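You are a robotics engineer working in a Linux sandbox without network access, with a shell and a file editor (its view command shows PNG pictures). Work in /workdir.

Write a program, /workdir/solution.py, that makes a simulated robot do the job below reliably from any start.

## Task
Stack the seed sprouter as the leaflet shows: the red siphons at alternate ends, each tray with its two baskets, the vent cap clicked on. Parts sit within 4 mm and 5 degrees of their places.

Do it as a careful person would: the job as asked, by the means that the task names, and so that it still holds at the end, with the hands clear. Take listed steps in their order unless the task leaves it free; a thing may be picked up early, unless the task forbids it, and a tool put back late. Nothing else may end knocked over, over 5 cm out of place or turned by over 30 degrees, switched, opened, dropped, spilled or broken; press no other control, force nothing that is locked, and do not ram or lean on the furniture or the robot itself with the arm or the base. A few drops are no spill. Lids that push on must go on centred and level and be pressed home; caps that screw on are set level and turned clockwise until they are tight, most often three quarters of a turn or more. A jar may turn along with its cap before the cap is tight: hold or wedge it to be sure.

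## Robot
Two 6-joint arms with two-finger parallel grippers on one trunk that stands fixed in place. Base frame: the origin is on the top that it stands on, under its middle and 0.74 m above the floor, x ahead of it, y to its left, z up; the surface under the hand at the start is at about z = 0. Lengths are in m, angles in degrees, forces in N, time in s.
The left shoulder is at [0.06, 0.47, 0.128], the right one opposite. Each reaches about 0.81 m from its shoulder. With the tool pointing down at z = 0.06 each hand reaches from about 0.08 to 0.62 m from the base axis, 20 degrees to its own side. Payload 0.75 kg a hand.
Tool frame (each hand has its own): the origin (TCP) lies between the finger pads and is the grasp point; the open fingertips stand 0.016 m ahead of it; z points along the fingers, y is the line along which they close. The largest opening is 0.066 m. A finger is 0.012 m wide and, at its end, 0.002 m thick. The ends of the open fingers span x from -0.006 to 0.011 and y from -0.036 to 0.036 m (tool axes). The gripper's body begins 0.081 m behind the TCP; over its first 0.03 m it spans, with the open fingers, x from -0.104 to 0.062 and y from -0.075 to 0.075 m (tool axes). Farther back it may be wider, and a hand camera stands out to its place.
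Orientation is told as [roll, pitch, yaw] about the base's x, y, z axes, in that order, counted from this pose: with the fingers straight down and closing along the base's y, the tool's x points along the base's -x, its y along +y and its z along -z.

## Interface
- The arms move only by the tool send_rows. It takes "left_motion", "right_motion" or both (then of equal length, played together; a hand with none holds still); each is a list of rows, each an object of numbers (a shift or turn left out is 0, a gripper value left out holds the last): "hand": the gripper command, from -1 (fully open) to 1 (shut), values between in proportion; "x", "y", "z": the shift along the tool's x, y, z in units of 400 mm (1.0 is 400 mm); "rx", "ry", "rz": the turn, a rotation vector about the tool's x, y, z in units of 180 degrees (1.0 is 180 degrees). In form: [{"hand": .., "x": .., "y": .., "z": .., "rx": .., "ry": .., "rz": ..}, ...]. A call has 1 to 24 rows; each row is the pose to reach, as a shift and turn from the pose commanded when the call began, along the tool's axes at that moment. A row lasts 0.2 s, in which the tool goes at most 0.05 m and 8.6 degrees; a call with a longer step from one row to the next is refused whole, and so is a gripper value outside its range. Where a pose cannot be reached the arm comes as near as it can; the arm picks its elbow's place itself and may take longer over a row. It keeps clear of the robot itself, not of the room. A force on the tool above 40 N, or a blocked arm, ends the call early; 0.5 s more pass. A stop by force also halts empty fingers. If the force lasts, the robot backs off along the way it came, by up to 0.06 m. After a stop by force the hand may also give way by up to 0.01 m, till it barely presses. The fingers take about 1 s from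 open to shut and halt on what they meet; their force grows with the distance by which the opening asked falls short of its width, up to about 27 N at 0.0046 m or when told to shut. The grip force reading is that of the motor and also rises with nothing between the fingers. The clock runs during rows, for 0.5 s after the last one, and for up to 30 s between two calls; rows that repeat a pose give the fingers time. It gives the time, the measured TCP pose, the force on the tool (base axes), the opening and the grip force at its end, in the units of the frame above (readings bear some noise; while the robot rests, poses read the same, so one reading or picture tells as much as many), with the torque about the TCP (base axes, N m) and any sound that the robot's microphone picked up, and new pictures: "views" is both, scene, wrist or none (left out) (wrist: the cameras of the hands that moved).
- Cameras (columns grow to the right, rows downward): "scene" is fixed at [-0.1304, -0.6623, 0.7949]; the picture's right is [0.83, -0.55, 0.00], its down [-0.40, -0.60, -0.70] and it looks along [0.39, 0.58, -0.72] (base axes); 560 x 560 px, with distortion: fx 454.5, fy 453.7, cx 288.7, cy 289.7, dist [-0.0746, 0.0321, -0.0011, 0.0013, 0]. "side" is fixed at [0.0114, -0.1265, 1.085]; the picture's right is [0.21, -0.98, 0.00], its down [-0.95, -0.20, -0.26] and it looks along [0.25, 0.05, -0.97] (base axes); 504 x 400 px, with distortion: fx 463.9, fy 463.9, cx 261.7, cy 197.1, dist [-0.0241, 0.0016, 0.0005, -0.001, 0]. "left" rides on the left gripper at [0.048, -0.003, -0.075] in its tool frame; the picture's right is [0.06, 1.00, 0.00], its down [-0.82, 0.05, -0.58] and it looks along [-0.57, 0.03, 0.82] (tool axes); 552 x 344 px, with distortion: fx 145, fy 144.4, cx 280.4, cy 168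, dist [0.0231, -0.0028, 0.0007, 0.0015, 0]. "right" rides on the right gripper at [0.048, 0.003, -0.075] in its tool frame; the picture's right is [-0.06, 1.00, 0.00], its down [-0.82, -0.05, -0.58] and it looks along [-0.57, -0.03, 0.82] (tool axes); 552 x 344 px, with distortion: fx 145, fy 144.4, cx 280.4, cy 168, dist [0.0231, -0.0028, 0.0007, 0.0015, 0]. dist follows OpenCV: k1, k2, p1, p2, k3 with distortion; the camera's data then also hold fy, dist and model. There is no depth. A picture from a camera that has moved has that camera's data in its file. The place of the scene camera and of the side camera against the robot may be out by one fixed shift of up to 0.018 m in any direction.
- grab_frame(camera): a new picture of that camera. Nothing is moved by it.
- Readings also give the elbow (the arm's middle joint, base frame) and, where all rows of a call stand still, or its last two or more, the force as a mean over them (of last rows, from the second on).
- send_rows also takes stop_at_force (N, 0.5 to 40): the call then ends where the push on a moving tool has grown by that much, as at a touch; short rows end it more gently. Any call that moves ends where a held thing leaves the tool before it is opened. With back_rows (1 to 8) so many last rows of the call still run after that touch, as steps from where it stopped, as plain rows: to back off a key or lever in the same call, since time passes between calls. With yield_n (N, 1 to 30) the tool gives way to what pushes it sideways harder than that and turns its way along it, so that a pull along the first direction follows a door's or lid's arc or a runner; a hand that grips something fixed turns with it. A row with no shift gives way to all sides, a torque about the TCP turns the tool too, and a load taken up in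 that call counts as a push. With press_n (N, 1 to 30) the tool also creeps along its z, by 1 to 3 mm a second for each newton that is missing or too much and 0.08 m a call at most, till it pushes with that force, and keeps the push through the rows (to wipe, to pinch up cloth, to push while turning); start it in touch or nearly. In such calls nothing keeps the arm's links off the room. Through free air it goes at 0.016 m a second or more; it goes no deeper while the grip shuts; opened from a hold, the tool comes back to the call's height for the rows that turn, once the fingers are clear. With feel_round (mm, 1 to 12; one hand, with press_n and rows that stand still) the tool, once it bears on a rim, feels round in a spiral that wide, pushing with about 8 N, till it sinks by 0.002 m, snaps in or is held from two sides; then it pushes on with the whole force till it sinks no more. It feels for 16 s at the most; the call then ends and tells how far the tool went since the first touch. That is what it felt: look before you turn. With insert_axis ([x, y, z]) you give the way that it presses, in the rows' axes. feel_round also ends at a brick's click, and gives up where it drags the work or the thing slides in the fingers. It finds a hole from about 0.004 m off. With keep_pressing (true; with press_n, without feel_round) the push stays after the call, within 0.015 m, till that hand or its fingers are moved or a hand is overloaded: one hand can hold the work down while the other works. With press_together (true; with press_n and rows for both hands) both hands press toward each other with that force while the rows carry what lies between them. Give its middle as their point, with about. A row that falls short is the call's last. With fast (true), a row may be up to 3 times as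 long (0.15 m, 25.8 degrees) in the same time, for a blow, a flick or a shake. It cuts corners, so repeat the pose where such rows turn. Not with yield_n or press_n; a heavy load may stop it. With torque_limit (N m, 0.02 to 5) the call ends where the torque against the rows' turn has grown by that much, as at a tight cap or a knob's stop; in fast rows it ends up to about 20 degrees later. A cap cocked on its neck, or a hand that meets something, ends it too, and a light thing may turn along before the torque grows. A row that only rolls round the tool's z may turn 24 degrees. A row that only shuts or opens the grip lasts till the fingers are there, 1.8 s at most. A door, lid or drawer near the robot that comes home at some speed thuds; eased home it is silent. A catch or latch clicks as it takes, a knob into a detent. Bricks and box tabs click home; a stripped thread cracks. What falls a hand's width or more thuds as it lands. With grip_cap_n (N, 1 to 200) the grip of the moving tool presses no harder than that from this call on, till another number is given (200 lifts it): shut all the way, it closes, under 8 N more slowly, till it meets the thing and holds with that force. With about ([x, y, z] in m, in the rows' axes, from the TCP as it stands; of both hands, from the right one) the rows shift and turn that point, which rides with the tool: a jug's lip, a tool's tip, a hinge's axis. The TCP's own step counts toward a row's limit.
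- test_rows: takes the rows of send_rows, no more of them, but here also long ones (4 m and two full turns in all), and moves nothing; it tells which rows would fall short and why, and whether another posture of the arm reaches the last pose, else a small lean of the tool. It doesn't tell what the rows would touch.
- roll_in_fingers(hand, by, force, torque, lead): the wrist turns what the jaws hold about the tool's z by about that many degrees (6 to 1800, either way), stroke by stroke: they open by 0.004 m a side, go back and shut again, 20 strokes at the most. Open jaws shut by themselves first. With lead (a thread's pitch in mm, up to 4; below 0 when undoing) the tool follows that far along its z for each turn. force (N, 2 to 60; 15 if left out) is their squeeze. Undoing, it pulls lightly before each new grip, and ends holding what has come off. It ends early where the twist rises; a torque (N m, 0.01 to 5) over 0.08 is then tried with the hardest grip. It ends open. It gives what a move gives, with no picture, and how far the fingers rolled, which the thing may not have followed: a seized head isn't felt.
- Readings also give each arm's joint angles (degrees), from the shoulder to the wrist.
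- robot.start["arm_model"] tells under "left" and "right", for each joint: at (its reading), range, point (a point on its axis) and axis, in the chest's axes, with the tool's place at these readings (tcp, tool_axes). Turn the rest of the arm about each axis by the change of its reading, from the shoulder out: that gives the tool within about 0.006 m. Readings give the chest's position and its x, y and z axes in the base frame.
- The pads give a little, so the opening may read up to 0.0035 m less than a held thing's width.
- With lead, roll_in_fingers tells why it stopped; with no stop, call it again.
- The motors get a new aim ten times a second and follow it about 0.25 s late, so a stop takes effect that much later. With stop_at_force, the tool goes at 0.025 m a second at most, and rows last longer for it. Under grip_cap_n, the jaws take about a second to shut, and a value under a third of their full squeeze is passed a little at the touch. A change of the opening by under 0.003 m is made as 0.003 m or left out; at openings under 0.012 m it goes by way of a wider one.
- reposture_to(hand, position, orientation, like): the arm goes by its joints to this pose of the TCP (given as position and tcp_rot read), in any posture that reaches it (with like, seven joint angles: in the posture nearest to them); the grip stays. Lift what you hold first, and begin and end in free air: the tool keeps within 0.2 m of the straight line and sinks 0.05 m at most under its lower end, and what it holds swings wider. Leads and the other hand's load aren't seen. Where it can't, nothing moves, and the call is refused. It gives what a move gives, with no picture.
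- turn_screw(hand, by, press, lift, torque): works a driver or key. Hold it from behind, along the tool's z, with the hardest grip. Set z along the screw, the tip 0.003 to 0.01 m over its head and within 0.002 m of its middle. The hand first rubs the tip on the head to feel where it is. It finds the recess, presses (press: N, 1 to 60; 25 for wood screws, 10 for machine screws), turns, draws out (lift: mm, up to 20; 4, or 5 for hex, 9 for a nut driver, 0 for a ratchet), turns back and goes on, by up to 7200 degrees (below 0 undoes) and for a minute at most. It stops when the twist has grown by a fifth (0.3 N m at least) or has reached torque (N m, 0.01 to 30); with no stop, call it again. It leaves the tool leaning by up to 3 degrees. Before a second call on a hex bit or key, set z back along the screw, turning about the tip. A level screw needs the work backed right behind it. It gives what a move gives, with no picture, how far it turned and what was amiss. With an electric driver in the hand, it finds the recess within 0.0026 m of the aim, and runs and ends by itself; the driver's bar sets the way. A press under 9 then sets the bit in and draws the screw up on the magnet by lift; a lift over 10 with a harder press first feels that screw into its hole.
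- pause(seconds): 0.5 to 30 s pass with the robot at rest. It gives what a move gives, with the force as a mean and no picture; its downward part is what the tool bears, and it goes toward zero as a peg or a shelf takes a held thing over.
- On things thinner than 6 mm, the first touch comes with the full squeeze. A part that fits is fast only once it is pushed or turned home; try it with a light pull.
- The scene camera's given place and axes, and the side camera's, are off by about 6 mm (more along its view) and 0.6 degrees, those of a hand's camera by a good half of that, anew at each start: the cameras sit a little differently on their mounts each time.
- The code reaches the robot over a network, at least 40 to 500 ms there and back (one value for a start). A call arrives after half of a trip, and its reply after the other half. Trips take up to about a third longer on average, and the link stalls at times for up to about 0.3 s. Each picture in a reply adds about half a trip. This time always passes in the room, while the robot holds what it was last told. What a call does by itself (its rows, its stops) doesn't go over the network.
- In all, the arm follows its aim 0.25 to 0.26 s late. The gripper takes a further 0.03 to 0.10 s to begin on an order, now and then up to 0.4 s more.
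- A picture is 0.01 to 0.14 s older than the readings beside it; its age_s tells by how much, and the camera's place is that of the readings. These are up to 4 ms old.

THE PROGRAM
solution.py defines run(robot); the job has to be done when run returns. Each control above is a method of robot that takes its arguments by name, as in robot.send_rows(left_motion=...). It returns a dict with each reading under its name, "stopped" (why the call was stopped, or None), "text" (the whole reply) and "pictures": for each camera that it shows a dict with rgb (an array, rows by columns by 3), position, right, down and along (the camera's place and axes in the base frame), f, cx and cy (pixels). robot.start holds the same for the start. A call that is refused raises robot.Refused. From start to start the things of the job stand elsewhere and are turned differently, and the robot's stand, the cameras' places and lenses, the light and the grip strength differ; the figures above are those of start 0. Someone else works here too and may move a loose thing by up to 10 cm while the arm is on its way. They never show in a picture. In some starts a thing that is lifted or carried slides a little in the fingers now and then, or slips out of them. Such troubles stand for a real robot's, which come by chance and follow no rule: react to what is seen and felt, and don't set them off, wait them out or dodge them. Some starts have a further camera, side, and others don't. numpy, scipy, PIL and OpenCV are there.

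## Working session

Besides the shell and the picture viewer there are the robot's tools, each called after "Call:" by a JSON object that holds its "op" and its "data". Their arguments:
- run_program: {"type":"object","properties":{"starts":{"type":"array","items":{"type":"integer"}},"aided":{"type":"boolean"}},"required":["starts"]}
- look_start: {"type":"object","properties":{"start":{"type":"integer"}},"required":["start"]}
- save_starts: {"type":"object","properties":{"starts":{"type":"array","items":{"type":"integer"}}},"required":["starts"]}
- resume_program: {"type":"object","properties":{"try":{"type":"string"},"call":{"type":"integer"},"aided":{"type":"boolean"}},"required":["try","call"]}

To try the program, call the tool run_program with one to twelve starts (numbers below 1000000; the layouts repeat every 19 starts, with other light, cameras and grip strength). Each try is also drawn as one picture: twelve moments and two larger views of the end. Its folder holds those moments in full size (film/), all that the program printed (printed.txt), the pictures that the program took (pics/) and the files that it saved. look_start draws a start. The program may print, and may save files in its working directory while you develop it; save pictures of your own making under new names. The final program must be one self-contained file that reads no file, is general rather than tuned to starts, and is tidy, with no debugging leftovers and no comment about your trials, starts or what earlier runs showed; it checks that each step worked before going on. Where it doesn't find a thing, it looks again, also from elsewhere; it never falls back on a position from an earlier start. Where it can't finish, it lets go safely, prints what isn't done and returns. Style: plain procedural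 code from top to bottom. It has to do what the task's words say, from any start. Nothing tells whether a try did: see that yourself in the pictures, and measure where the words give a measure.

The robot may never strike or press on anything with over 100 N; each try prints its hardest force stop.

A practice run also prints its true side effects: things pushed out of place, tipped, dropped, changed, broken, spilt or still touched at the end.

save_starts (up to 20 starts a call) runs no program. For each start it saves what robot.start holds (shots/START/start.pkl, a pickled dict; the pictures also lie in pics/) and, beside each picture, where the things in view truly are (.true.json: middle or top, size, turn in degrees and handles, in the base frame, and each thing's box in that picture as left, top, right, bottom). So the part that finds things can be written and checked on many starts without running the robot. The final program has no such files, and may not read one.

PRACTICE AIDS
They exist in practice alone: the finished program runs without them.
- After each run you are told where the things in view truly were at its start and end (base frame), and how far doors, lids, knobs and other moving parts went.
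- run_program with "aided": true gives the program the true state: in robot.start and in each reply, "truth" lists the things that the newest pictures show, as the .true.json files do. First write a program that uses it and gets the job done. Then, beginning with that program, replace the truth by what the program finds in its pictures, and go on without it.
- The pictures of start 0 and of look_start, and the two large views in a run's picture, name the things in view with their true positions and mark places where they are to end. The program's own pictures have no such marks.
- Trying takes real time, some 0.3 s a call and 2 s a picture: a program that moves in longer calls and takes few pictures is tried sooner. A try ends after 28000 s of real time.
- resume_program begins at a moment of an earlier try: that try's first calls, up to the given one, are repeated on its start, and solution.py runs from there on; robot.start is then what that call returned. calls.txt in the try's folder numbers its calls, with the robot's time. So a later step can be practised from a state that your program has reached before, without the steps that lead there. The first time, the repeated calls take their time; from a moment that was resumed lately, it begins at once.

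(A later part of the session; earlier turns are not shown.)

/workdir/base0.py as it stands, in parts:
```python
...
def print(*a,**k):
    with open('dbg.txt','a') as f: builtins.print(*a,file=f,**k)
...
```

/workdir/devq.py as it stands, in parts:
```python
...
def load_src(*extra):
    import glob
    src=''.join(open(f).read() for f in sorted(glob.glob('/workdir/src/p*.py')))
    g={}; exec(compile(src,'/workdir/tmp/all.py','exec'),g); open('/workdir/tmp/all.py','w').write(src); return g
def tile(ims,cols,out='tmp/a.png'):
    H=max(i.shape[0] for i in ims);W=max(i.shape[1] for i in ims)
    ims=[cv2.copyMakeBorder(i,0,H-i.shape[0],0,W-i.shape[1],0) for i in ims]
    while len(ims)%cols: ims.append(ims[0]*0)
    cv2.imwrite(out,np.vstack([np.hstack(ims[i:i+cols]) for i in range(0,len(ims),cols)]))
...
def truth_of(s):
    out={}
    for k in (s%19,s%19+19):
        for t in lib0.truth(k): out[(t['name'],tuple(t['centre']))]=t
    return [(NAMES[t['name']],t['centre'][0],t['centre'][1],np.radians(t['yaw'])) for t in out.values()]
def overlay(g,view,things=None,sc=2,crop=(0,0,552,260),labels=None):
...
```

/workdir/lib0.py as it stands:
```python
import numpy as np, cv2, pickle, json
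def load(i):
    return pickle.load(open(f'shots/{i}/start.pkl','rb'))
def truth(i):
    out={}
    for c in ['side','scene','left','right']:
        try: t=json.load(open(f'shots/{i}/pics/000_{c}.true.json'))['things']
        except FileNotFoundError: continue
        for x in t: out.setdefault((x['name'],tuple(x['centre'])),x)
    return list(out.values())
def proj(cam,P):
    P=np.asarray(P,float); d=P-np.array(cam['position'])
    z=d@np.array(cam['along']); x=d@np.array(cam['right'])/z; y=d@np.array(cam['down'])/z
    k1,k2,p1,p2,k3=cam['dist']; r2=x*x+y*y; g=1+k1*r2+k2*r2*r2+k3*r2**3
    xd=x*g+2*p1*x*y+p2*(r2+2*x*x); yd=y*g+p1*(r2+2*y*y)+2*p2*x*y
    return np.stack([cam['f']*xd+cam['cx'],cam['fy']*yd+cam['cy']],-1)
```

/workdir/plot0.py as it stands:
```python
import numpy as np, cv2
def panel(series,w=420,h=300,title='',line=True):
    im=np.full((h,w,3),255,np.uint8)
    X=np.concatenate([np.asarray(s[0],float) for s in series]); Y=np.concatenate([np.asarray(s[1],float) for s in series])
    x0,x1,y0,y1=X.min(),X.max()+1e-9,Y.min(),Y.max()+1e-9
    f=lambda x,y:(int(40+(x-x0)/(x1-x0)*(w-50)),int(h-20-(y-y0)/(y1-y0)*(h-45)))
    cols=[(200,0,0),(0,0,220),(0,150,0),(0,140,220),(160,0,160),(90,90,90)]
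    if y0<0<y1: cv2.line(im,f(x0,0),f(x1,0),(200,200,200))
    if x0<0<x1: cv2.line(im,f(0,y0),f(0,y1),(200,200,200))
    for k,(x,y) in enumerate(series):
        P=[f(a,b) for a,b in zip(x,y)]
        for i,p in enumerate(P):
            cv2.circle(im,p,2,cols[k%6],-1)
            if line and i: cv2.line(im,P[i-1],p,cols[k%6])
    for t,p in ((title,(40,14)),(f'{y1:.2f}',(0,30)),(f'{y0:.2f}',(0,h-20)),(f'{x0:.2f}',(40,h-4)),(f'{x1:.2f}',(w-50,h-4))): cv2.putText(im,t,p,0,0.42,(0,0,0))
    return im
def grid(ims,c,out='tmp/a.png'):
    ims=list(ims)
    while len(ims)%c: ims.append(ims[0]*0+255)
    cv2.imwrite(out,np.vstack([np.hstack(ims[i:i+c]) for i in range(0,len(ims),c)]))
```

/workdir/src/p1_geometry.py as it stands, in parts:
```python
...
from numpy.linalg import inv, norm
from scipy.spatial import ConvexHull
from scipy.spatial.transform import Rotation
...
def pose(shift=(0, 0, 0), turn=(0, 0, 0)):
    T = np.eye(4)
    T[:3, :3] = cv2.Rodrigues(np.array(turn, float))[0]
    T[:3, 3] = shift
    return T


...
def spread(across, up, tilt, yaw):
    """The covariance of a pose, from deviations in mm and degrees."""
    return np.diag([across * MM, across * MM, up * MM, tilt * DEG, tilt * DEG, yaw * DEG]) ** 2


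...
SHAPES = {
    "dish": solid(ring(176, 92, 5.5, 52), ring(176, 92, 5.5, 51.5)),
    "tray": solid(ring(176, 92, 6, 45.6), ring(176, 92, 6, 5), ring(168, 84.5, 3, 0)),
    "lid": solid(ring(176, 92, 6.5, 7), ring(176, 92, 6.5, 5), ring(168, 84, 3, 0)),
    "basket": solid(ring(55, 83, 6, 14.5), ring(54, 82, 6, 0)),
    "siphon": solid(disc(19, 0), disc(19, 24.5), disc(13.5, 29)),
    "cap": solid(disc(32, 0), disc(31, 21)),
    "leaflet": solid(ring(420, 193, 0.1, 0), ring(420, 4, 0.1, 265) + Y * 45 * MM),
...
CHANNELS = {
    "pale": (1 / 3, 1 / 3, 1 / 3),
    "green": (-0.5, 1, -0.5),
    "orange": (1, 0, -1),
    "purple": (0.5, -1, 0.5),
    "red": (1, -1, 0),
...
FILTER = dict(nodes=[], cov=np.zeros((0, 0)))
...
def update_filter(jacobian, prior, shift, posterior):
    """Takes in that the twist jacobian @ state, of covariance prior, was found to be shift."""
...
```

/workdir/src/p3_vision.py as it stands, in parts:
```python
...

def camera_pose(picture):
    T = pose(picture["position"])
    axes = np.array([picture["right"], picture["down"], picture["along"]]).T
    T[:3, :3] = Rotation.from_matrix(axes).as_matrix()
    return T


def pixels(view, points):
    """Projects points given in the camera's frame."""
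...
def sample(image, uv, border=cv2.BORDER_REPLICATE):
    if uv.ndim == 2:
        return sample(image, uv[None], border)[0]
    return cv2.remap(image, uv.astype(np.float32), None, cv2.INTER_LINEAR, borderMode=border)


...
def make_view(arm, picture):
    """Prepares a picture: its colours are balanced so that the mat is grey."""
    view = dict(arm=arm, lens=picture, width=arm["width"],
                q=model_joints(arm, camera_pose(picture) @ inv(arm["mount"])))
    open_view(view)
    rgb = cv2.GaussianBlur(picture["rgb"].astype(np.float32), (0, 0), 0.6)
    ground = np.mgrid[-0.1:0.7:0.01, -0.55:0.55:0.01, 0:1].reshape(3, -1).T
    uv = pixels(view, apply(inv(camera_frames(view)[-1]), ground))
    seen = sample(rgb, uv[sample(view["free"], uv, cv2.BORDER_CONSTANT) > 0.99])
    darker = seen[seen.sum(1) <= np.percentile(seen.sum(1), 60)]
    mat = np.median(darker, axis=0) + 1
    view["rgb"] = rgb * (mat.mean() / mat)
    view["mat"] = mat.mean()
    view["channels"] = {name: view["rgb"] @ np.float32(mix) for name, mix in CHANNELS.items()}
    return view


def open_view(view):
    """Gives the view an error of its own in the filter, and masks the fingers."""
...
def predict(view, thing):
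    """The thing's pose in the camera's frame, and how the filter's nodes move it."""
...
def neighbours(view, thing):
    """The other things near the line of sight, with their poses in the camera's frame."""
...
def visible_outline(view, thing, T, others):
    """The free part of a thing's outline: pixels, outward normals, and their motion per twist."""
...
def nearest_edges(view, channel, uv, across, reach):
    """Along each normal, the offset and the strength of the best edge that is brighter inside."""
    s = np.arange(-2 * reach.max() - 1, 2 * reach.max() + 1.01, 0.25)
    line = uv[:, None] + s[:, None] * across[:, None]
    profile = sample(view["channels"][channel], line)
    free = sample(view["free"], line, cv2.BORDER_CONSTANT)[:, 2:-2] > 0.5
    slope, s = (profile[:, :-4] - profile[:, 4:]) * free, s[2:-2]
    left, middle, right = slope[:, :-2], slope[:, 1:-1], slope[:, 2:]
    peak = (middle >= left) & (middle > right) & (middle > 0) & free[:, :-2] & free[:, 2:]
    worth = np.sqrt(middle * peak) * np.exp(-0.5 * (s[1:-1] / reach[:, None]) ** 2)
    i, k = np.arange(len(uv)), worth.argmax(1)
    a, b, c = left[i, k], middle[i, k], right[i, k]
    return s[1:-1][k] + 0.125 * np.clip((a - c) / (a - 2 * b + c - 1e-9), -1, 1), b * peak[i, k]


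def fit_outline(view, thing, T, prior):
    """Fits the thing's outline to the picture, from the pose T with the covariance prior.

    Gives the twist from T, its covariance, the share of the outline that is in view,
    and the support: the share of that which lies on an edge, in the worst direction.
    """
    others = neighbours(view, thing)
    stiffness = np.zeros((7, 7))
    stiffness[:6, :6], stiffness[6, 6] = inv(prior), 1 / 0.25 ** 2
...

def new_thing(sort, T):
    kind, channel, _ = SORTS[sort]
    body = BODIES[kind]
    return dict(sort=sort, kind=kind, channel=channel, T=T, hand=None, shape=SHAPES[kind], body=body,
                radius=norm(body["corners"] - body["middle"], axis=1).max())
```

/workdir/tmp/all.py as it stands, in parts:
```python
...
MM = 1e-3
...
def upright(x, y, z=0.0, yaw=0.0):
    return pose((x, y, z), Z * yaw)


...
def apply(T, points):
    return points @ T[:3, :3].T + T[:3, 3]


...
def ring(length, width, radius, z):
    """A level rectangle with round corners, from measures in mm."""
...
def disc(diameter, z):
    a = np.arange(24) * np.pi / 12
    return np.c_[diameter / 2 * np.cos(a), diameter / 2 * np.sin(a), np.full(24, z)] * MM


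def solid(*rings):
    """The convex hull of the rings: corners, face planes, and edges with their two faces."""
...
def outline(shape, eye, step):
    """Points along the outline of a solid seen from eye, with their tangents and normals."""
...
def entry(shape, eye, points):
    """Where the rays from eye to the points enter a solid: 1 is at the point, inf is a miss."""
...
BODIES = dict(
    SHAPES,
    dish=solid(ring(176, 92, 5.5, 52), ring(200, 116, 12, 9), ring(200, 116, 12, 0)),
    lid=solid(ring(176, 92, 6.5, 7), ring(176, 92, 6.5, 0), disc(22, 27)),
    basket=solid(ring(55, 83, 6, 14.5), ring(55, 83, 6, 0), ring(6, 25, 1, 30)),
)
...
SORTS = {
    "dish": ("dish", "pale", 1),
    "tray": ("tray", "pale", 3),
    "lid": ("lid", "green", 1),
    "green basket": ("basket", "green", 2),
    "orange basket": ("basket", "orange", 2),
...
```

View /workdir/tmp/a.png

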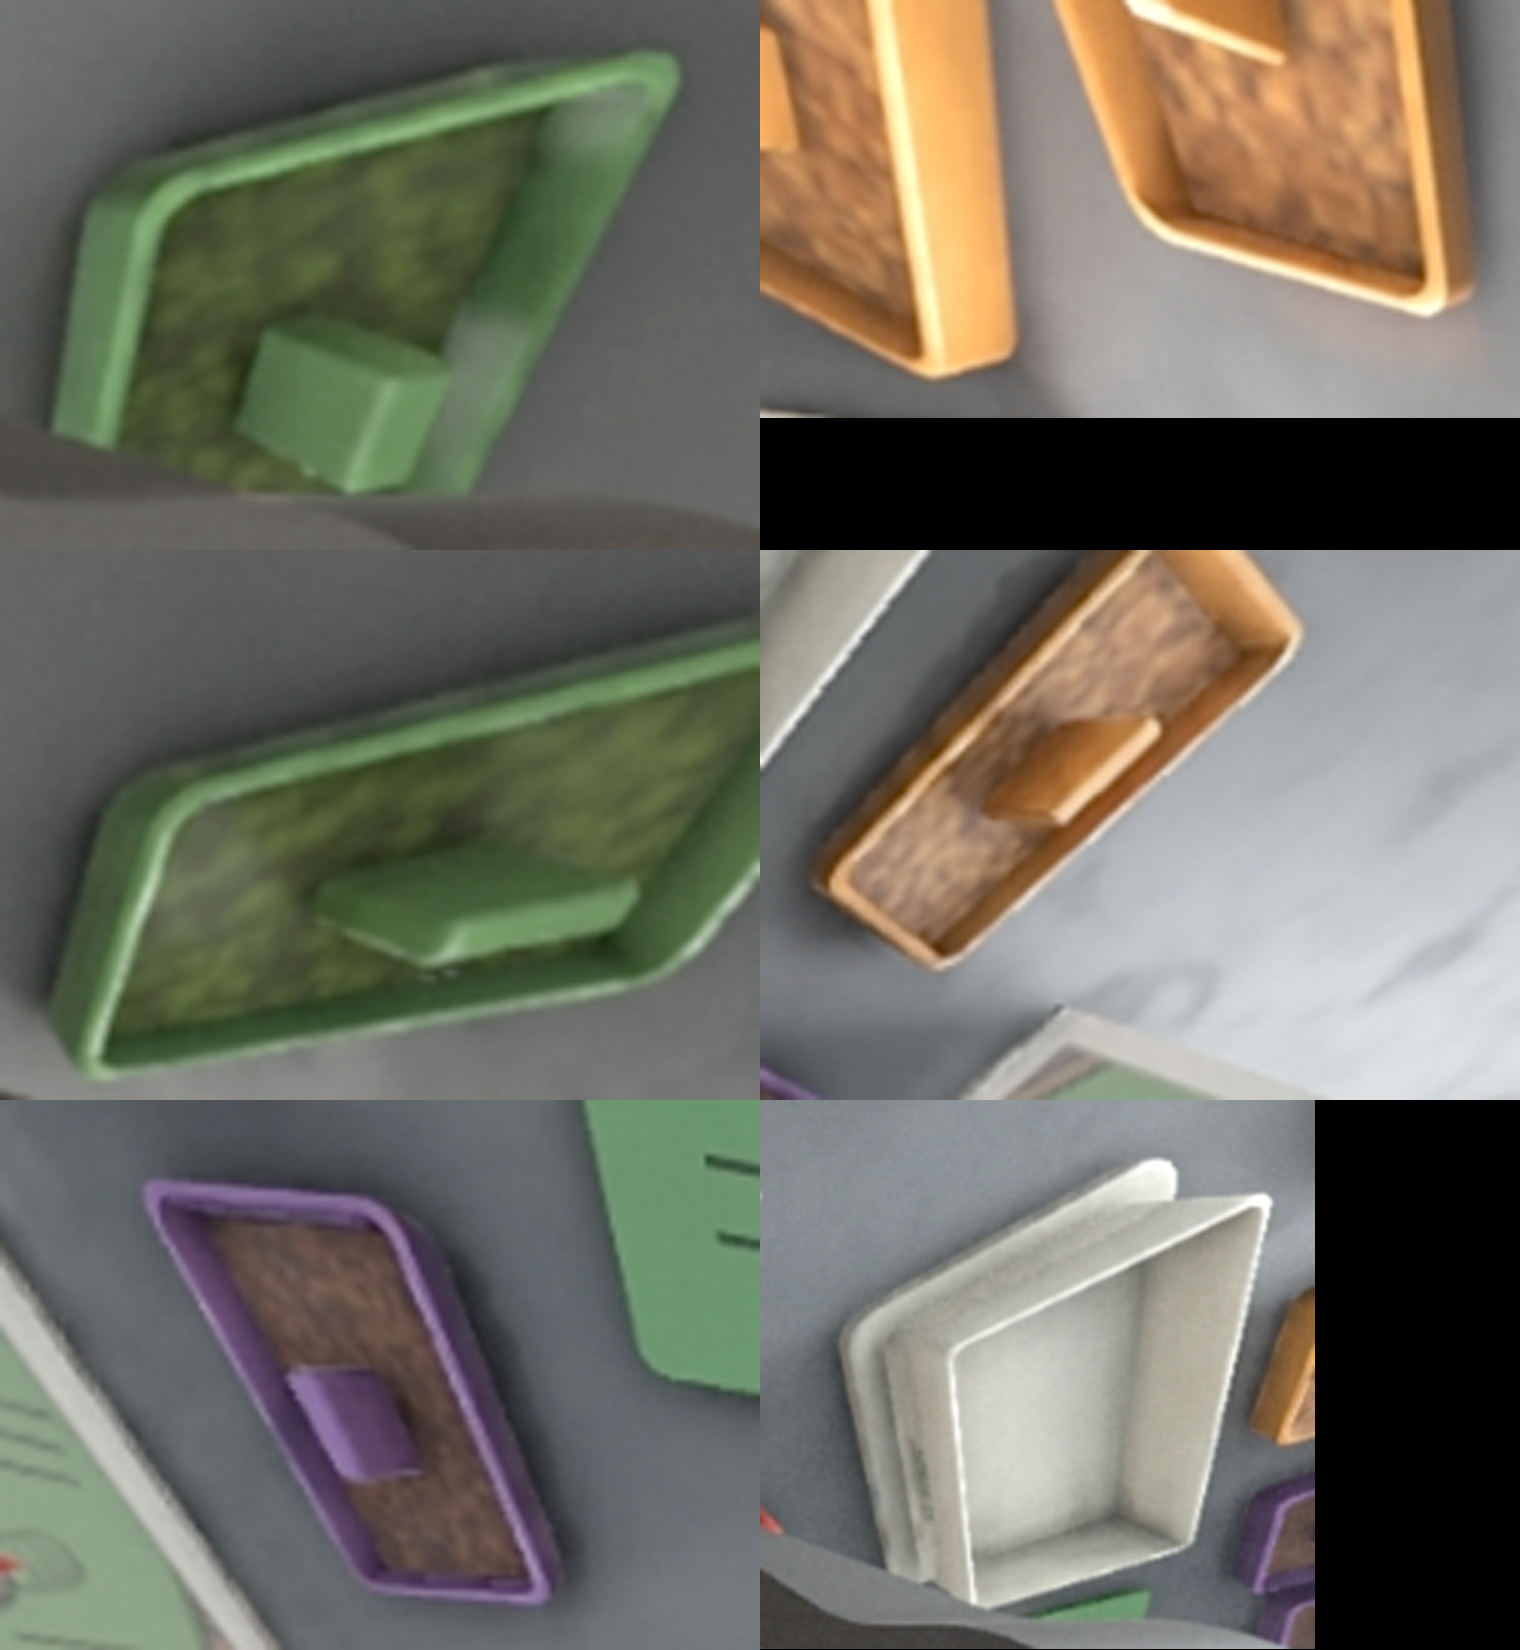

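```bash
cd /workdir && python - <<'E'
s=open('src/p3_vision.py').read()
a=s.index('def fit_outline(');b=s.index('def new_thing(')
s=s[:a]+'''def fit_outlines(view, things):
    """Fits the things' outlines to the picture together, within what the filter allows.

    Gives a record for each thing that is in view, and the prior covariance of their twists.
    """
    fits = []
    for thing in things:
        T, jacobian = predict(view, thing)
        fit = dict(thing=thing, T=T, jacobian=jacobian, others=neighbours(view, thing))
        if len(visible_outline(view, thing, T, fit["others"])[0]) >= 12:
            fits.append(fit)
    if not fits:
        return [], None
    # Each fit has seven unknowns: the twist, and how far the edges are shifted outward by blur.
    jacobian = np.vstack([np.pad(fit["jacobian"], ((0, 1), (0, 0))) for fit in fits])
    prior = jacobian @ FILTER["cov"] @ jacobian.T
    for k, fit in enumerate(fits):
        fit["rows"] = slice(7 * k, 7 * k + 7)
        prior[fit["rows"], fit["rows"]] += model_error(fit["thing"], fit["T"])
    stiffness, x = inv(prior), np.zeros(len(prior))
    for limit in (12, 7, 4.5, 3, 2, 1.3, 1, 1):
        for fit in fits:
            match_edges(view, fit, x[fit["rows"]], prior[fit["rows"], fit["rows"]], limit)
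        for narrowing in (1, 0.5, 0.3, 0.3):
            information, pull = stiffness.copy(), np.zeros(len(x))
            for fit in fits:
                J, rows = fit["motion"], fit["rows"]
                miss = (J @ x[rows] - fit["goal"]) / np.maximum(0.35, narrowing * fit["reach"])
                weight = fit["clear"] / (1 + miss ** 2) / (0.3 ** 2 * max(1, len(J) / 40))
                fit["information"], fit["pull"] = (J.T * weight) @ J, (J.T * weight) @ fit["goal"]
                information[rows, rows] += fit["information"]
                pull[rows] = fit["pull"]
            x = np.linalg.solve(information, pull)
    for fit in fits:
        fit["shift"] = x[fit["rows"]]
        fit["support"] = support(fit)
    return fits, prior


def model_error(thing, T):
    """How far one fit may be off for reasons that all its edges share."""
    far = norm(T[:3, 3])
    cov = np.pad(spread(0.05 + 0.5 * far, 0.05 + 0.5 * far, 0.1 + 2 * far, 0.1 + 0.5 * far), (0, 1))
    cov[:3, :3] += np.outer(inv(T)[:3, 3], inv(T)[:3, 3]) * 0.004 ** 2
    cov[6, 6] = 0.3 ** 2
    if "at" not in thing:
        cov[:6, :6] += thing["doubt"]
    return cov


def match_edges(view, fit, shift, prior, limit):
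    thing = fit["thing"]
    T = fit["T"] @ pose(shift[:3], shift[3:6])
    uv, across, motion, fit["share"] = visible_outline(view, thing, T, fit["others"])
    motion = np.c_[motion, np.ones(len(uv))]
    reach = np.clip(1.5 * np.sqrt(np.einsum("ni,ij,nj->n", motion, prior, motion)), 1, limit)
    offset, strength = nearest_edges(view, thing["channel"], uv, across, reach)
    fit.update(motion=motion, reach=reach, goal=offset + motion[:, :6] @ shift[:6],
               clear=strength > FAINTEST, strength=strength)


def support(fit):
    """The share of the outline that lies on an edge, in the direction where it is least."""
    if len(fit["goal"]) < 12 or abs(fit["shift"][6]) > 1:
        return 0.0
    good = fit["clear"] & (abs(fit["motion"] @ fit["shift"] - fit["goal"]) < 0.9)
    level = fit["motion"][:, [0, 1, 5]] / [1, 1, fit["thing"]["radius"]]
    floor = np.eye(3) * 0.02 * (level ** 2).sum()
    ratio = np.linalg.solve(level.T @ level + floor, level[good].T @ level[good] + floor * good.mean())
    return np.linalg.eigvals(ratio).real.min()


def observe(view, things):
    """Refines the filter with those outlines that are seen where expected. Gives all fits."""
    fits, prior = fit_outlines(view, things)
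    taken = [fit for fit in fits if fit["support"] > SEEN]
    if taken:
        rows = np.concatenate([np.r_[fit["rows"]] for fit in taken])
        prior = prior[np.ix_(rows, rows)]
        posterior = inv(inv(prior) + block_diag(*(fit["information"] for fit in taken)))
        jacobian = np.vstack([np.pad(fit["jacobian"], ((0, 1), (0, 0))) for fit in taken])
        shift = posterior @ np.concatenate([fit["pull"] for fit in taken])
        update_filter(jacobian, prior, shift, posterior)
    return fits


'''+s[b:]
s=s.replace('''    view["channels"] = {name: view["rgb"] @ np.float32(mix) for name, mix in CHANNELS.items()}
''','''    view["channels"] = {name: view["rgb"] @ np.float32(mix) for name, mix in CHANNELS.items()}
    light = view["channels"]["pale"] + np.float32(KK * view["mat"])
    for name, channel in view["channels"].items():
        channel *= 80 / view["mat"] if name == "pale" else 80 * (1 + KK) / light
''').replace('''def camera_pose(picture):''','''SEEN = 0.6
FAINTEST = 2.0
KK = 0.1


def camera_pose(picture):''',1)
s=s.replace('''    if uv.ndim == 2:''','''    if len(uv) == 0:
        return np.zeros(uv.shape[:-1] + image.shape[2:], np.float32)
    if uv.ndim == 2:''').replace("s = np.arange(-2 * reach.max() - 1, 2 * reach.max() + 1.01, 0.25)","s = np.arange(-2 * reach.max(initial=1) - 1, 2 * reach.max(initial=1) + 1.01, 0.25)")
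open('src/p3_vision.py','w').write(s)
s=open('src/p1_geometry.py').read()
s=s.replace("from scipy.spatial import ConvexHull","from scipy.linalg import block_diag\nfrom scipy.spatial import ConvexHull")
open('src/p1_geometry.py','w').write(s)
E
cat > t1.py <<'E'
from devq import *
import time,os
DEG=np.pi/180
stats={}; AE=[]; RES={}
for s in map(int,sys.argv[1:]):
    g=load_src(); exec(os.environ.get('X',''),g); L=pickle.load(open(f'runs/009_start{s}/log.pkl','rb')); t0=time.time()
    for n in ('left','right'): g['ARMS'][n]=g['make_arm'](L[0][2],n)
    TR=truth_of(s)
    for sort,x,y,yaw in TR:
        t=g['new_thing'](sort,g['upright'](x,y,0,yaw)); g['add_node'](t,t['T'],g['spread'](1,0.05,0.02,0.7)); g['THINGS'].append(t)
    views=[]; ims=[]; okc=[]
    for n,k,r in L:
        if n=='grab_frame': views.append(g['make_view'](g['ARMS'][k['camera']],r['pictures'][k['camera']]))
        else: continue
        v=views[-1]; lab={}
        F=g['observe'](v,[t for t in g['THINGS'] if np.linalg.norm(g['predict'](v,t)[0][:3,3])<0.45 and t['sort']!='leaflet'])
        okc.append('%d/%d'%(sum(b['support']>0.6 for b in F),len(F)))
        for b in F:
            t=b['thing']; f=b['support']>0.6
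            lab[id(t)]='%s%.2f'%('' if f else 'X',b['support'])
            if len(b['goal'])<12: continue
            stats.setdefault(t['sort'],[]).append((b['support'],b['share'],np.median(b['strength']),b['shift'][6],np.median(abs(b['motion']@b['shift']-b['goal'])),f))
        if s==int(sys.argv[-1]): ims.append(overlay(g,v,labels=lab,sc=2,crop=(0,0,552,220)))
    P=np.array([t['T'][:2,3] for t in g['THINGS'] if t['sort']!='leaflet']); Q=np.array([(x,y) for n,x,y,_ in TR if n!='leaflet'])
    A=np.array([[[1,0,-q[1]],[0,1,q[0]]] for q in Q]).reshape(-1,3); e=(P-Q).ravel(); e=(e-A@np.linalg.lstsq(A,e,rcond=None)[0]).reshape(-1,2)*1e3; AE.append(e)
    if not os.environ.get('Q'): print(s,'t %.1f'%(time.time()-t0),'err sd',e.std(0),'max',abs(e).max(0),' '.join(okc))
tile(ims[:6],2); tile(ims[9:15],2,'tmp/b.png'); print('all',np.vstack(AE).std(0))
for k,v in stats.items():
    v=np.array(v); print(k,len(v),'ok',v[:,5].mean().round(2),'support',np.percentile(v[:,0],[5,25,50]),'strength',np.percentile(v[:,2],[5,50]),'bias',np.percentile(v[:,3],[5,50,95]),'res',np.percentile(v[:,4],[50,95]))
E
export OMP_NUM_THREADS=1 OPENBLAS_NUM_THREADS=1; python t1.py 0 1 2 4 5 6 7 8 9 10 11 3 > tmp/o1 & X='KK=1.0' Q=1 python t1.py 0 1 2 4 5 6 7 8 9 10 11 3 > tmp/o2; wait; cat tmp/o1 tmp/o2
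```

```text
0 t 3.7 err sd [0.9  1.28] max [2.17 3.28] 4/6 7/9 5/8 6/8 7/7 7/7 3/3 4/5 2/4 6/8 10/10 8/8 8/9 6/8 9/10 5/5 6/6 4/4
1 t 3.5 err sd [0.66 1.43] max [1.37 4.07] 5/8 6/8 7/9 7/7 8/8 7/8 5/6 5/7 4/5 6/7 6/9 6/6 6/7 5/5 6/6 4/5 4/7 5/5
2 t 3.6 err sd [0.58 0.88] max [1.35 2.29] 6/7 8/9 9/10 7/7 6/6 6/6 4/5 6/7 4/5 9/9 11/11 8/8 5/5 6/6 7/7 5/6 6/8 4/6
4 t 3.3 err sd [0.61 0.93] max [1.11 2.56] 4/7 6/7 7/8 6/8 7/7 7/8 4/5 4/7 2/3 6/7 6/7 9/9 6/7 8/9 10/10 4/4 5/6 3/5
5 t 3.4 err sd [1.02 1.29] max [1.65 2.82] 5/9 8/9 7/9 4/5 7/7 6/7 5/5 4/7 2/3 8/10 9/10 6/7 6/6 7/7 7/7 6/7 6/7 3/5
6 t 2.8 err sd [0.64 0.67] max [1.5 1.6] 6/6 8/9 7/8 5/5 6/6 6/6 4/5 6/7 2/3 6/7 6/9 7/7 4/4 6/7 7/7 6/6 6/8 5/5
7 t 3.0 err sd [0.93 0.61] max [2.05 1.52] 4/7 9/9 8/11 6/6 6/6 6/6 5/5 8/8 4/4 7/9 7/10 8/9 5/5 8/8 7/7 4/5 5/7 4/5
8 t 3.7 err sd [0.63 1.09] max [1.65 2.34] 8/9 9/9 8/9 5/5 6/6 5/5 2/4 7/8 4/4 9/10 8/10 7/9 4/4 9/9 6/6 6/6 8/8 4/5
9 t 3.7 err sd [0.6  1.39] max [1.36 2.99] 5/8 11/11 8/9 5/5 7/7 5/7 3/3 6/8 4/4 8/9 9/10 8/8 4/5 8/9 7/7 2/6 6/7 5/5
10 t 3.3 err sd [0.88 0.95] max [1.92 1.83] 7/9 7/9 7/11 10/10 10/10 7/7 4/7 7/7 3/6 6/7 7/10 8/9 6/7 5/6 8/9 4/5 8/8 3/4
11 t 2.7 err sd [0.85 0.81] max [2.12 2.51] 7/8 6/7 7/9 8/9 7/7 8/8 3/5 3/5 3/4 6/7 7/9 7/8 9/10 6/7 9/9 5/6 5/8 3/4
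3 t 5.5 err sd [0.59 1.09] max [1.15 2.61] 6/10 13/13 8/9 6/6 8/8 7/7 4/4 6/6 4/5 7/9 11/13 8/11 7/7 9/11 9/9 5/7 8/8 3/5
all [0.76 1.06]
dish 180 ok 0.89 support [0.3  0.84 0.95] strength [12.95 33.62] bias [-0.35  0.02  0.59] res [0.16 0.32]
green basket 136 ok 0.71 support [0.   0.56 0.73] strength [ 7.58 11.05] bias [-1.07 -0.58  0.08] res [0.26 0.44]
orange basket 253 ok 0.69 support [0.   0.56 0.72] strength [17.78 24.63] bias [-1.16 -0.62  0.  ] res [0.27 0.55]
tray 291 ok 0.96 support [0.62 0.87 1.  ] strength [ 9.47 20.02] bias [-0.61 -0.12  0.13] res [0.16 0.28]
purple basket 163 ok 0.79 support [0.08 0.61 0.73] strength [6.85 8.57] bias [-0.94 -0.47  0.34] res [0.29 0.55]
siphon 292 ok 0.98 support [0.76 0.91 1.  ] strength [21.57 26.22] bias [-0.39  0.01  0.49] res [0.21 0.37]
vent cap 106 ok 0.96 support [0.74 0.89 1.  ] strength [23.34 41.7 ] bias [-0.26 -0.09  0.08] res [0.17 0.28]
lid 106 ok 0.97 support [0.74 0.89 0.94] strength [ 8.28 10.71] bias [-0.03  0.58  0.86] res [0.19 0.27]
all [0.73 0.9 ]
dish 179 ok 0.87 support [0.21 0.85 0.95] strength [12.54 33.36] bias [-0.33  0.01  0.71] res [0.16 0.34]
green basket 143 ok 0.77 support [0.15 0.62 0.75] strength [6.11 8.45] bias [-0.96 -0.45  0.17] res [0.26 0.45]
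orange basket 251 ok 0.7 support [0.   0.55 0.75] strength [15.55 22.34] bias [-1.11 -0.59  0.02] res [0.26 0.57]
tray 291 ok 0.94 support [0.58 0.86 1.  ] strength [ 9.5  19.81] bias [-0.63 -0.13  0.12] res [0.16 0.3 ]
purple basket 164 ok 0.8 support [0.17 0.65 0.76] strength [5.66 7.35] bias [-0.91 -0.4   0.22] res [0.3 0.5]
siphon 289 ok 0.98 support [0.86 1.   1.  ] strength [17.8  24.54] bias [-0.27 -0.02  0.29] res [0.17 0.29]
vent cap 105 ok 0.96 support [0.74 0.91 1.  ] strength [23.35 40.72] bias [-0.25 -0.07  0.08] res [0.17 0.31]
lid 106 ok 0.99 support [0.79 0.95 0.98] strength [ 9.03 10.71] bias [0.02 0.34 0.61] res [0.18 0.24]
```

```bash
cd /workdir && sed -i 's/^KK = 0.1/KK = 1.0/' src/p3_vision.py && cat > t2.py <<'E'
from devq import *
import time,os
DEG=np.pi/180
DATA=[]
for s in range(12):
    g=load_src(); L=pickle.load(open(f'runs/009_start{s}/log.pkl','rb'))
    for n in ('left','right'): g['ARMS'][n]=g['make_arm'](L[0][2],n)
    for sort,x,y,yaw in truth_of(s):
        t=g['new_thing'](sort,g['upright'](x,y,0,yaw)); g['add_node'](t,t['T'],g['spread'](0.4,0.05,0.02,0.4)); g['THINGS'].append(t)
    cov0=g['FILTER']['cov'].copy(); views=[]
    near=lambda v:[t for t in g['THINGS'] if np.linalg.norm(g['predict'](v,t)[0][:3,3])<0.45 and t['kind'] not in ('leaflet','basket')]
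    for n,k,r in L:
        if n=='grab_frame': views.append(g['make_view'](g['ARMS'][k['camera']],r['pictures'][k['camera']])); g['observe'](views[-1],near(views[-1]))
    for v in views:
        g['open_view'](v); g['observe'](v,near(v))
        C=g['camera_frames'](v)[-1]
        DATA.append(dict(s=s,C=C,free=v['free'],lens=v['lens'],rgb=v['rgb'],mat=v['mat'],channels=v['channels']))
pickle.dump(DATA,open('tmp/views.pkl','wb'))
E
OMP_NUM_THREADS=1 python t2.py && cat > t3.py <<'E'
from devq import *
g=load_src(); globals().update(g)
D=pickle.load(open('tmp/views.pkl','rb'))
SH={'basket':(lambda d:[ring(d[0],d[1],d[2],d[3]),ring(d[4],d[5],d[2],d[6])],[55,83,6,14.5,54,82,0],[1,1,3,3,3,3,.01]),
'tray':(lambda d:[ring(d[0],d[1],d[2],d[3]),ring(d[0],d[1],d[2],d[4]),ring(d[5],d[6],3,0)],[176,92,6,45.6,5,168,84.5],[1,1,3,1,2,3,3]),
'dish':(lambda d:[ring(d[0],d[1],d[2],d[3]),ring(d[0],d[1],d[2],d[3]-.5)],[176,92,5.5,52],[1,1,3,1]),
'lid':(lambda d:[ring(d[0],d[1],d[2],d[3]),ring(d[0],d[1],d[2],d[4]),ring(168,84,3,0)],[176,92,6.5,7,5],[1,1,3,3,1]),
'siphon':(lambda d:[disc(d[0],0),disc(d[1],d[2]),disc(d[3],d[4])],[19,19,24.5,13.5,29],[1,2,3,3,1]),
'cap':(lambda d:[disc(d[0],0),disc(d[1],d[2])],[32,31,21],[1,2,1])}
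def outl(S,eye,step):
    front=S['planes'][:,:3]@eye+S['planes'][:,3]>0; E=S['edges'][front[S['edges'][:,2]]!=front[S['edges'][:,3]]]
    A=S['corners'][E[:,0]]; Dd=S['corners'][E[:,1]]-A; L=norm(Dd,axis=1); end=np.cumsum(L); s=np.arange(step/2,L.sum(),step); k=np.searchsorted(end,s)
    return E[k,0],E[k,1],((L[k]-end[k]+s)/L[k])[:,None]
for sort in sys.argv[1:]:
    kind,ch,_=SORTS[sort]; f,d0,sd=SH[kind]; d=np.array(d0,float); nd=len(d); bias=0
    TR={s:truth_of(s) for s in range(12)}
    for it,reach in enumerate((2.5,2,1.5,1,1,1)):
        S=solid(*f(d)); Vd=[np.vstack(f(d+0.01*e))-S['corners'] for e in np.eye(nd)]; JJ=[];RR=[];ZZ=[]
        for v in D:
            for n,x,y,yaw in TR[v['s']]:
                if n!=sort: continue
                T=inv(v['C'])@upright(x,y,0,yaw)
                if norm(T[:3,3])>0.42: continue
                eye=inv(T)[:3,3]; P,Dn,N=outline(S,eye,0.003); a,b,w=outl(S,eye,0.003); uv=pixels(v,apply(T,P))
                keep=(sample(v['free'],uv,cv2.BORDER_CONSTANT)>0.99)&(apply(T,P)[:,2]>0.02)
                for n2,x2,y2,yaw2 in TR[v['s']]:
                    if (x2,y2)!=(x,y) and np.hypot(x-x2,y-y2)<0.25:
                        U=inv(v['C'])@upright(x2,y2,0,yaw2); keep&=np.isinf(entry(BODIES[SORTS[n2][0]],inv(U)[:3,3],apply(inv(U)@T,P+N*0.003)))
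                if keep.sum()<12: continue
                P,Dn,N,uv,a,b,w=[q[keep] for q in (P,Dn,N,uv,a,b,w)]
                M=np.stack([pixels(v,apply(T,P+e*MM))-pixels(v,apply(T,P-e*MM)) for e in (X,Y,Z)],-1)/(2*MM); al=np.einsum('nij,nj->ni',M,Dn); ac=np.c_[al[:,1],-al[:,0]]/norm(al,axis=1)[:,None]; ac*=np.sign(np.einsum('ni,nij,nj->n',ac,M,N))[:,None]
                push=np.einsum('ni,nij->nj',ac,M); off,st=nearest_edges(v,ch,uv,ac,np.full(len(uv),reach*1.)); ok=st>2
                JJ.append(np.c_[np.array([((V[a]*(1-w)+V[b]*w)*push).sum(1)/0.01 for V in Vd]).T,np.ones(len(uv))][ok]); RR.append(off[ok]); ZZ.append(P[ok,2])
        J=np.vstack(JJ); r=np.concatenate(RR); z=np.concatenate(ZZ); x=np.zeros(nd+1); W0=1/np.r_[sd,0.3]**2
        for k in range(6):
            w=1/(1+((J@x-r)/0.5)**2)/10; x=np.linalg.solve((J.T*w)@J+np.diag(W0),(J.T*w)@r+W0*np.r_[d0-d,0])
        d+=x[:nd]
    e=J@x-r; lo=z<0.003
    print(sort,d,'bias %.2f'%x[-1],len(r),'res top',np.percentile(e[~lo],[10,25,50,75,90]),'foot',np.percentile(e[lo],[10,25,50,75,90]) if lo.any() else '')
E
export OMP_NUM_THREADS=1; python t3.py "green basket" "orange basket" "purple basket" lid & python t3.py tray dish siphon "vent cap"; wait
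```

```text
green basket [56.27 84.9   6.62 13.19 45.86 74.75  0.  ] bias -0.06 8825 res top [-1.03 -0.54 -0.07  0.37  0.86] foot [-0.66 -0.23  0.17  0.57  0.95]
orange basket [56.76 85.86  7.17 12.76 47.93 75.34  0.  ] bias -0.11 16215 res top [-1.07 -0.57 -0.06  0.44  0.97] foot [-0.79 -0.32  0.15  0.6   1.01]
purple basket [57.28 84.93  7.74 13.24 45.33 74.91  0.  ] bias 0.11 10718 res top [-0.83 -0.45 -0.06  0.32  0.74] foot [-0.64 -0.21  0.18  0.56  0.98]
lid [176.54  92.43   7.99   7.16   5.31] bias 0.43 12779 res top [-0.53 -0.28 -0.02  0.25  0.5 ] foot [-0.23 -0.1   0.09  0.32  0.41]
tray [174.99  91.53   5.64  45.43   6.74 167.64  84.73] bias 0.08 35500 res top [-0.66 -0.34  0.01  0.35  0.71] foot [-0.43 -0.22  0.03  0.32  0.57]
dish [175.17  91.2    5.57  51.26] bias 0.36 17720 res top [-0.67 -0.33 -0.    0.3   0.6 ] foot 
siphon [18.57 19.78 24.8  13.99 28.73] bias -0.06 9744 res top [-0.55 -0.27 -0.01  0.25  0.53] foot [-0.47 -0.23  0.02  0.24  0.45]
vent cap [32.15 31.06 20.28] bias -0.03 3977 res top [-0.46 -0.22 -0.01  0.21  0.42] foot [-0.36 -0.2   0.01  0.25  0.55]
```

```bash
cd /workdir && cat > t4.py <<'E'
from devq import *
import plot0
g=load_src(); globals().update(g)
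D=pickle.load(open('tmp/views.pkl','rb')); TR={s:truth_of(s) for s in range(12)}
ims=[]
for sort in ('green basket','orange basket','purple basket'):
    ch=SORTS[sort][1]; zs=np.arange(-8,24,0.5); prof={}; far={}
    for v in D:
        for n,x,y,yaw in TR[v['s']]:
            if n!=sort: continue
            T=inv(v['C'])@upright(x,y,0,yaw); eye=inv(T)[:3,3]
            if norm(T[:3,3])>0.42: continue
            for nx,ny in ((1,0),(-1,0),(0,1),(0,-1)):
                c=np.array([nx*27.5,ny*41.5,0])*MM; t=np.array([-ny,nx,0]); a=np.degrees(np.arctan2((eye-c)@[nx,ny,0],eye[2]))
                P=c+t*np.linspace(-15,15,7)[:,None,None]*MM+Z*zs[:,None]*MM; uv=pixels(v,apply(T,P))
                if (sample(v['free'],uv,cv2.BORDER_CONSTANT)<0.99).any(): continue
                p=sample(v['channels'][ch],uv).mean(0); q=sample(v['channels']['pale'],uv).mean(0)
                if abs(a)>15: prof.setdefault((a>0,min(int(abs(a)//15),3)),[]).append((p,q))
    for near in (True,False):
        ims.append(plot0.panel([(zs,np.median([p for p,q in prof[near,k]],0)) for k in (1,2,3) if (near,k) in prof],title=f'{sort} near={near} chroma'))
        ims.append(plot0.panel([(zs,np.median([q for p,q in prof[near,k]],0)) for k in (1,2,3) if (near,k) in prof],title='pale'))
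plot0.grid(ims,4)
E
python t4.py
```

```text
(no output)
```

View /workdir/tmp/a.png

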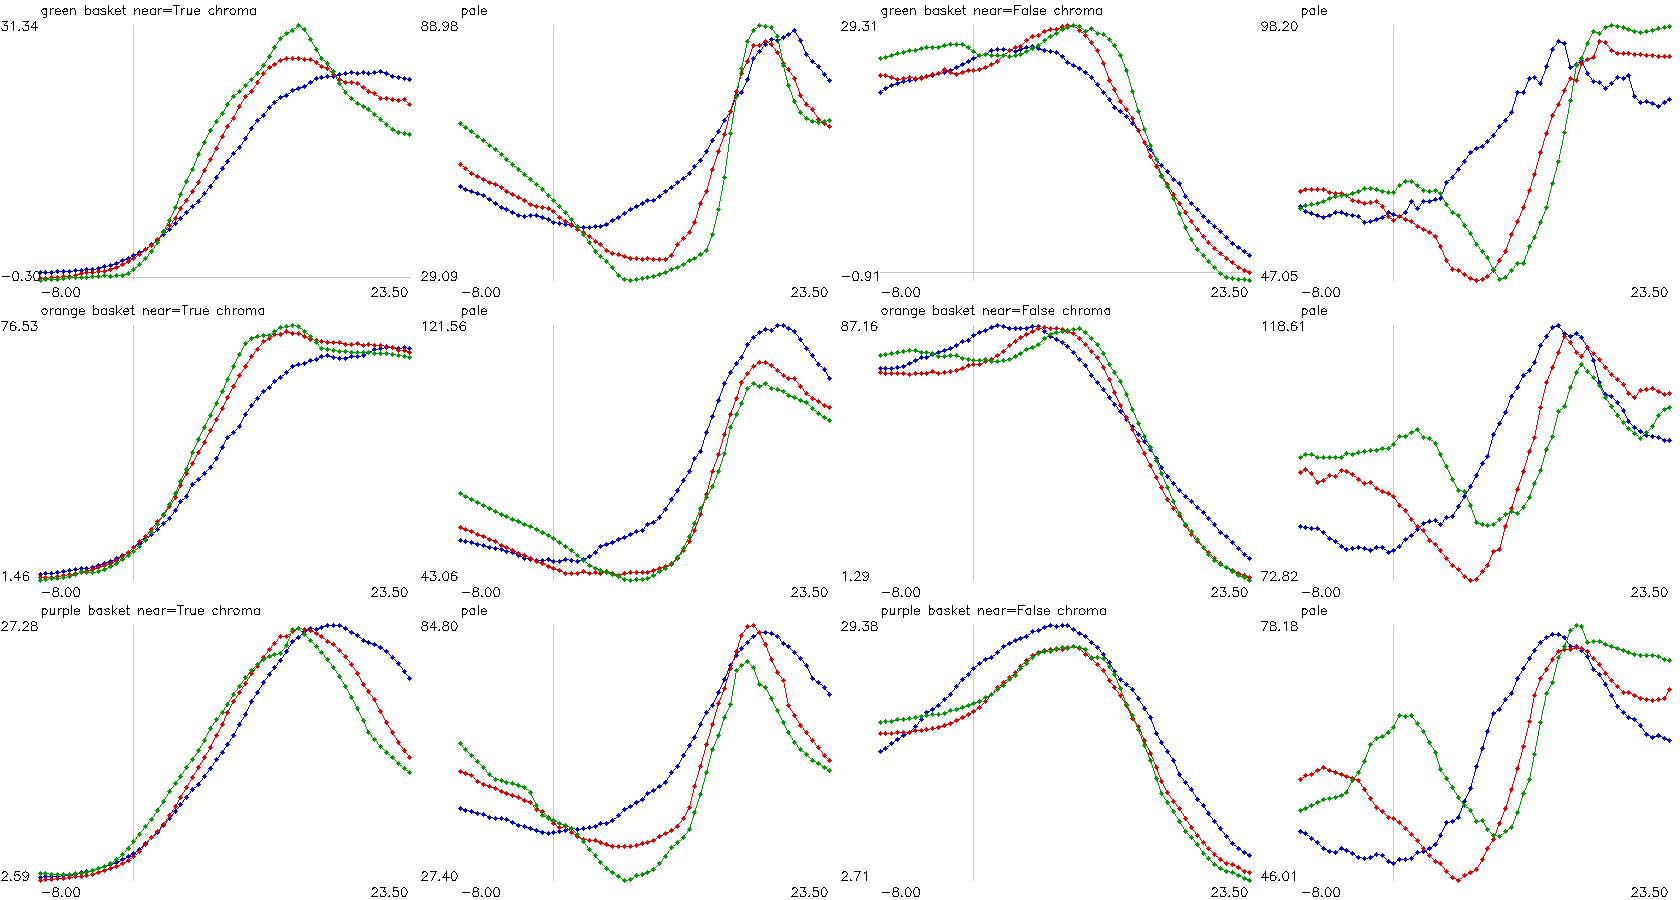

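```bash
cd /workdir && python - <<'E'
s=open('src/p1_geometry.py').read()
s=s.replace('''solid(ring(176, 92, 5.5, 52), ring(176, 92, 5.5, 51.5))''','''solid(ring(175.4, 91.5, 5.5, 51.4), ring(175.4, 91.5, 5.5, 51))''')
s=s.replace('''solid(ring(176, 92, 6, 45.6), ring(176, 92, 6, 5), ring(168, 84.5, 3, 0))''','''solid(ring(175.4, 91.6, 5.7, 45.5), ring(175.4, 91.6, 5.7, 6), ring(168, 84.5, 3, 0))''')
s=s.replace('''"basket": solid(ring(55, 83, 6, 14.5), ring(54, 82, 6, 0)),''','''"basket": solid(ring(55, 83, 6, 14.5), ring(53.5, 81.5, 6, 4.5)),''')
s=s.replace('''"lid": solid(ring(176, 92, 6.5, 7), ring(176, 92, 6.5, 5)''','''"lid": solid(ring(176.4, 92.4, 7, 7), ring(176.4, 92.4, 7, 5)''').replace("disc(31, 21)","disc(31, 20.5)")
open('src/p1_geometry.py','w').write(s)
E
cat > t5.py <<'E'
from devq import *
import plot0
g=load_src(); globals().update(g)
D=pickle.load(open('tmp/views.pkl','rb')); TR={s:truth_of(s) for s in range(12)}
R={}
for v in D:
    for n,x,y,yaw in TR[v['s']]:
        T=inv(v['C'])@upright(x,y,0,yaw); kind=SORTS[n][0]
        if norm(T[:3,3])>0.42 or kind=='leaflet': continue
        S=SHAPES[kind]; P,_,N=outline(S,inv(T)[:3,3],0.003); k=0.92 if kind=='basket' else 0.6
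        uv=pixels(v,apply(T,S['middle']+(P-S['middle'])*k)); ok=sample(v['free'],uv,cv2.BORDER_CONSTANT)>0.99
        if ok.mean()<0.7: continue
        c=np.median(sample(v['rgb'],uv[ok]),0); o=np.median(sample(v['rgb'],pixels(v,apply(T,P+N*0.008))[ok]),0)
        R.setdefault(n,[]).append(((c[0]-c[1])/c.mean(),((c[0]+c[1])/2-c[2])/c.mean(),c.mean()/v['mat'],o.mean()/v['mat'],np.ptp(o)/o.mean(),v['mat']))
for n,a in R.items():
    a=np.array(a); print(n,len(a)); print(np.percentile(a,[0,2,50,98,100],axis=0).T[:5].round(2).tolist())
plot0.grid([plot0.panel([np.array(R[n])[:,:2].T for n in ('dish','tray','vent cap')],700,600,line=False),plot0.panel([np.array(R[n])[:,:2].T for n in ('lid','siphon','green basket','orange basket','purple basket','tray')],700,600,line=False)],2)
print(np.percentile([v['mat'] for v in D],[0,5,50,95,100]))
E
python t5.py
```

```text
green basket 96
[[-0.51, -0.5, -0.3, -0.15, -0.14], [0.1, 0.14, 0.23, 0.39, 0.44], [0.47, 0.51, 0.74, 1.18, 1.2], [0.66, 0.68, 1.05, 1.6, 1.84], [0.0, 0.01, 0.04, 0.11, 0.15]]
orange basket 154
[[0.29, 0.33, 0.51, 0.81, 0.89], [0.29, 0.35, 0.58, 0.92, 1.05], [0.75, 0.77, 1.11, 1.65, 1.77], [0.69, 0.77, 1.01, 2.02, 2.42], [0.01, 0.01, 0.05, 0.14, 0.24]]
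tray 171
[[-0.06, -0.05, -0.01, 0.04, 0.09], [-0.1, -0.04, 0.03, 0.07, 0.09], [1.28, 1.44, 1.89, 2.52, 2.86], [0.78, 0.91, 1.03, 1.32, 1.43], [0.0, 0.0, 0.03, 0.12, 0.16]]
purple basket 105
[[0.23, 0.24, 0.33, 0.45, 0.46], [-0.38, -0.36, -0.25, -0.13, -0.11], [0.44, 0.58, 0.77, 1.04, 1.13], [0.64, 0.65, 0.81, 1.12, 1.19], [0.01, 0.01, 0.06, 0.16, 0.2]]
dish 98
[[0.06, 0.06, 0.1, 0.16, 0.17], [0.06, 0.08, 0.14, 0.21, 0.22], [1.31, 1.33, 1.64, 2.07, 2.34], [0.84, 0.89, 1.23, 1.92, 2.03], [0.01, 0.01, 0.1, 0.31, 0.36]]
siphon 246
[[0.86, 0.99, 1.22, 1.46, 1.57], [0.45, 0.55, 0.69, 0.82, 0.84], [0.61, 0.7, 0.99, 1.56, 1.79], [0.56, 0.64, 0.87, 1.25, 1.36], [0.0, 0.01, 0.04, 0.16, 0.21]]
vent cap 81
[[-0.04, -0.01, 0.05, 0.11, 0.12], [-0.08, -0.07, 0.02, 0.07, 0.1], [1.47, 1.6, 2.34, 3.37, 3.47], [0.59, 0.63, 0.88, 1.01, 1.03], [0.0, 0.0, 0.03, 0.12, 0.16]]
lid 60
[[-0.49, -0.48, -0.41, -0.35, -0.33], [0.21, 0.22, 0.26, 0.32, 0.32], [0.94, 0.96, 1.14, 1.28, 1.29], [0.64, 0.72, 0.86, 1.0, 1.04], [0.0, 0.0, 0.05, 0.14, 0.17]]
[ 57.46  67.37  94.18 129.33 160.77]
```

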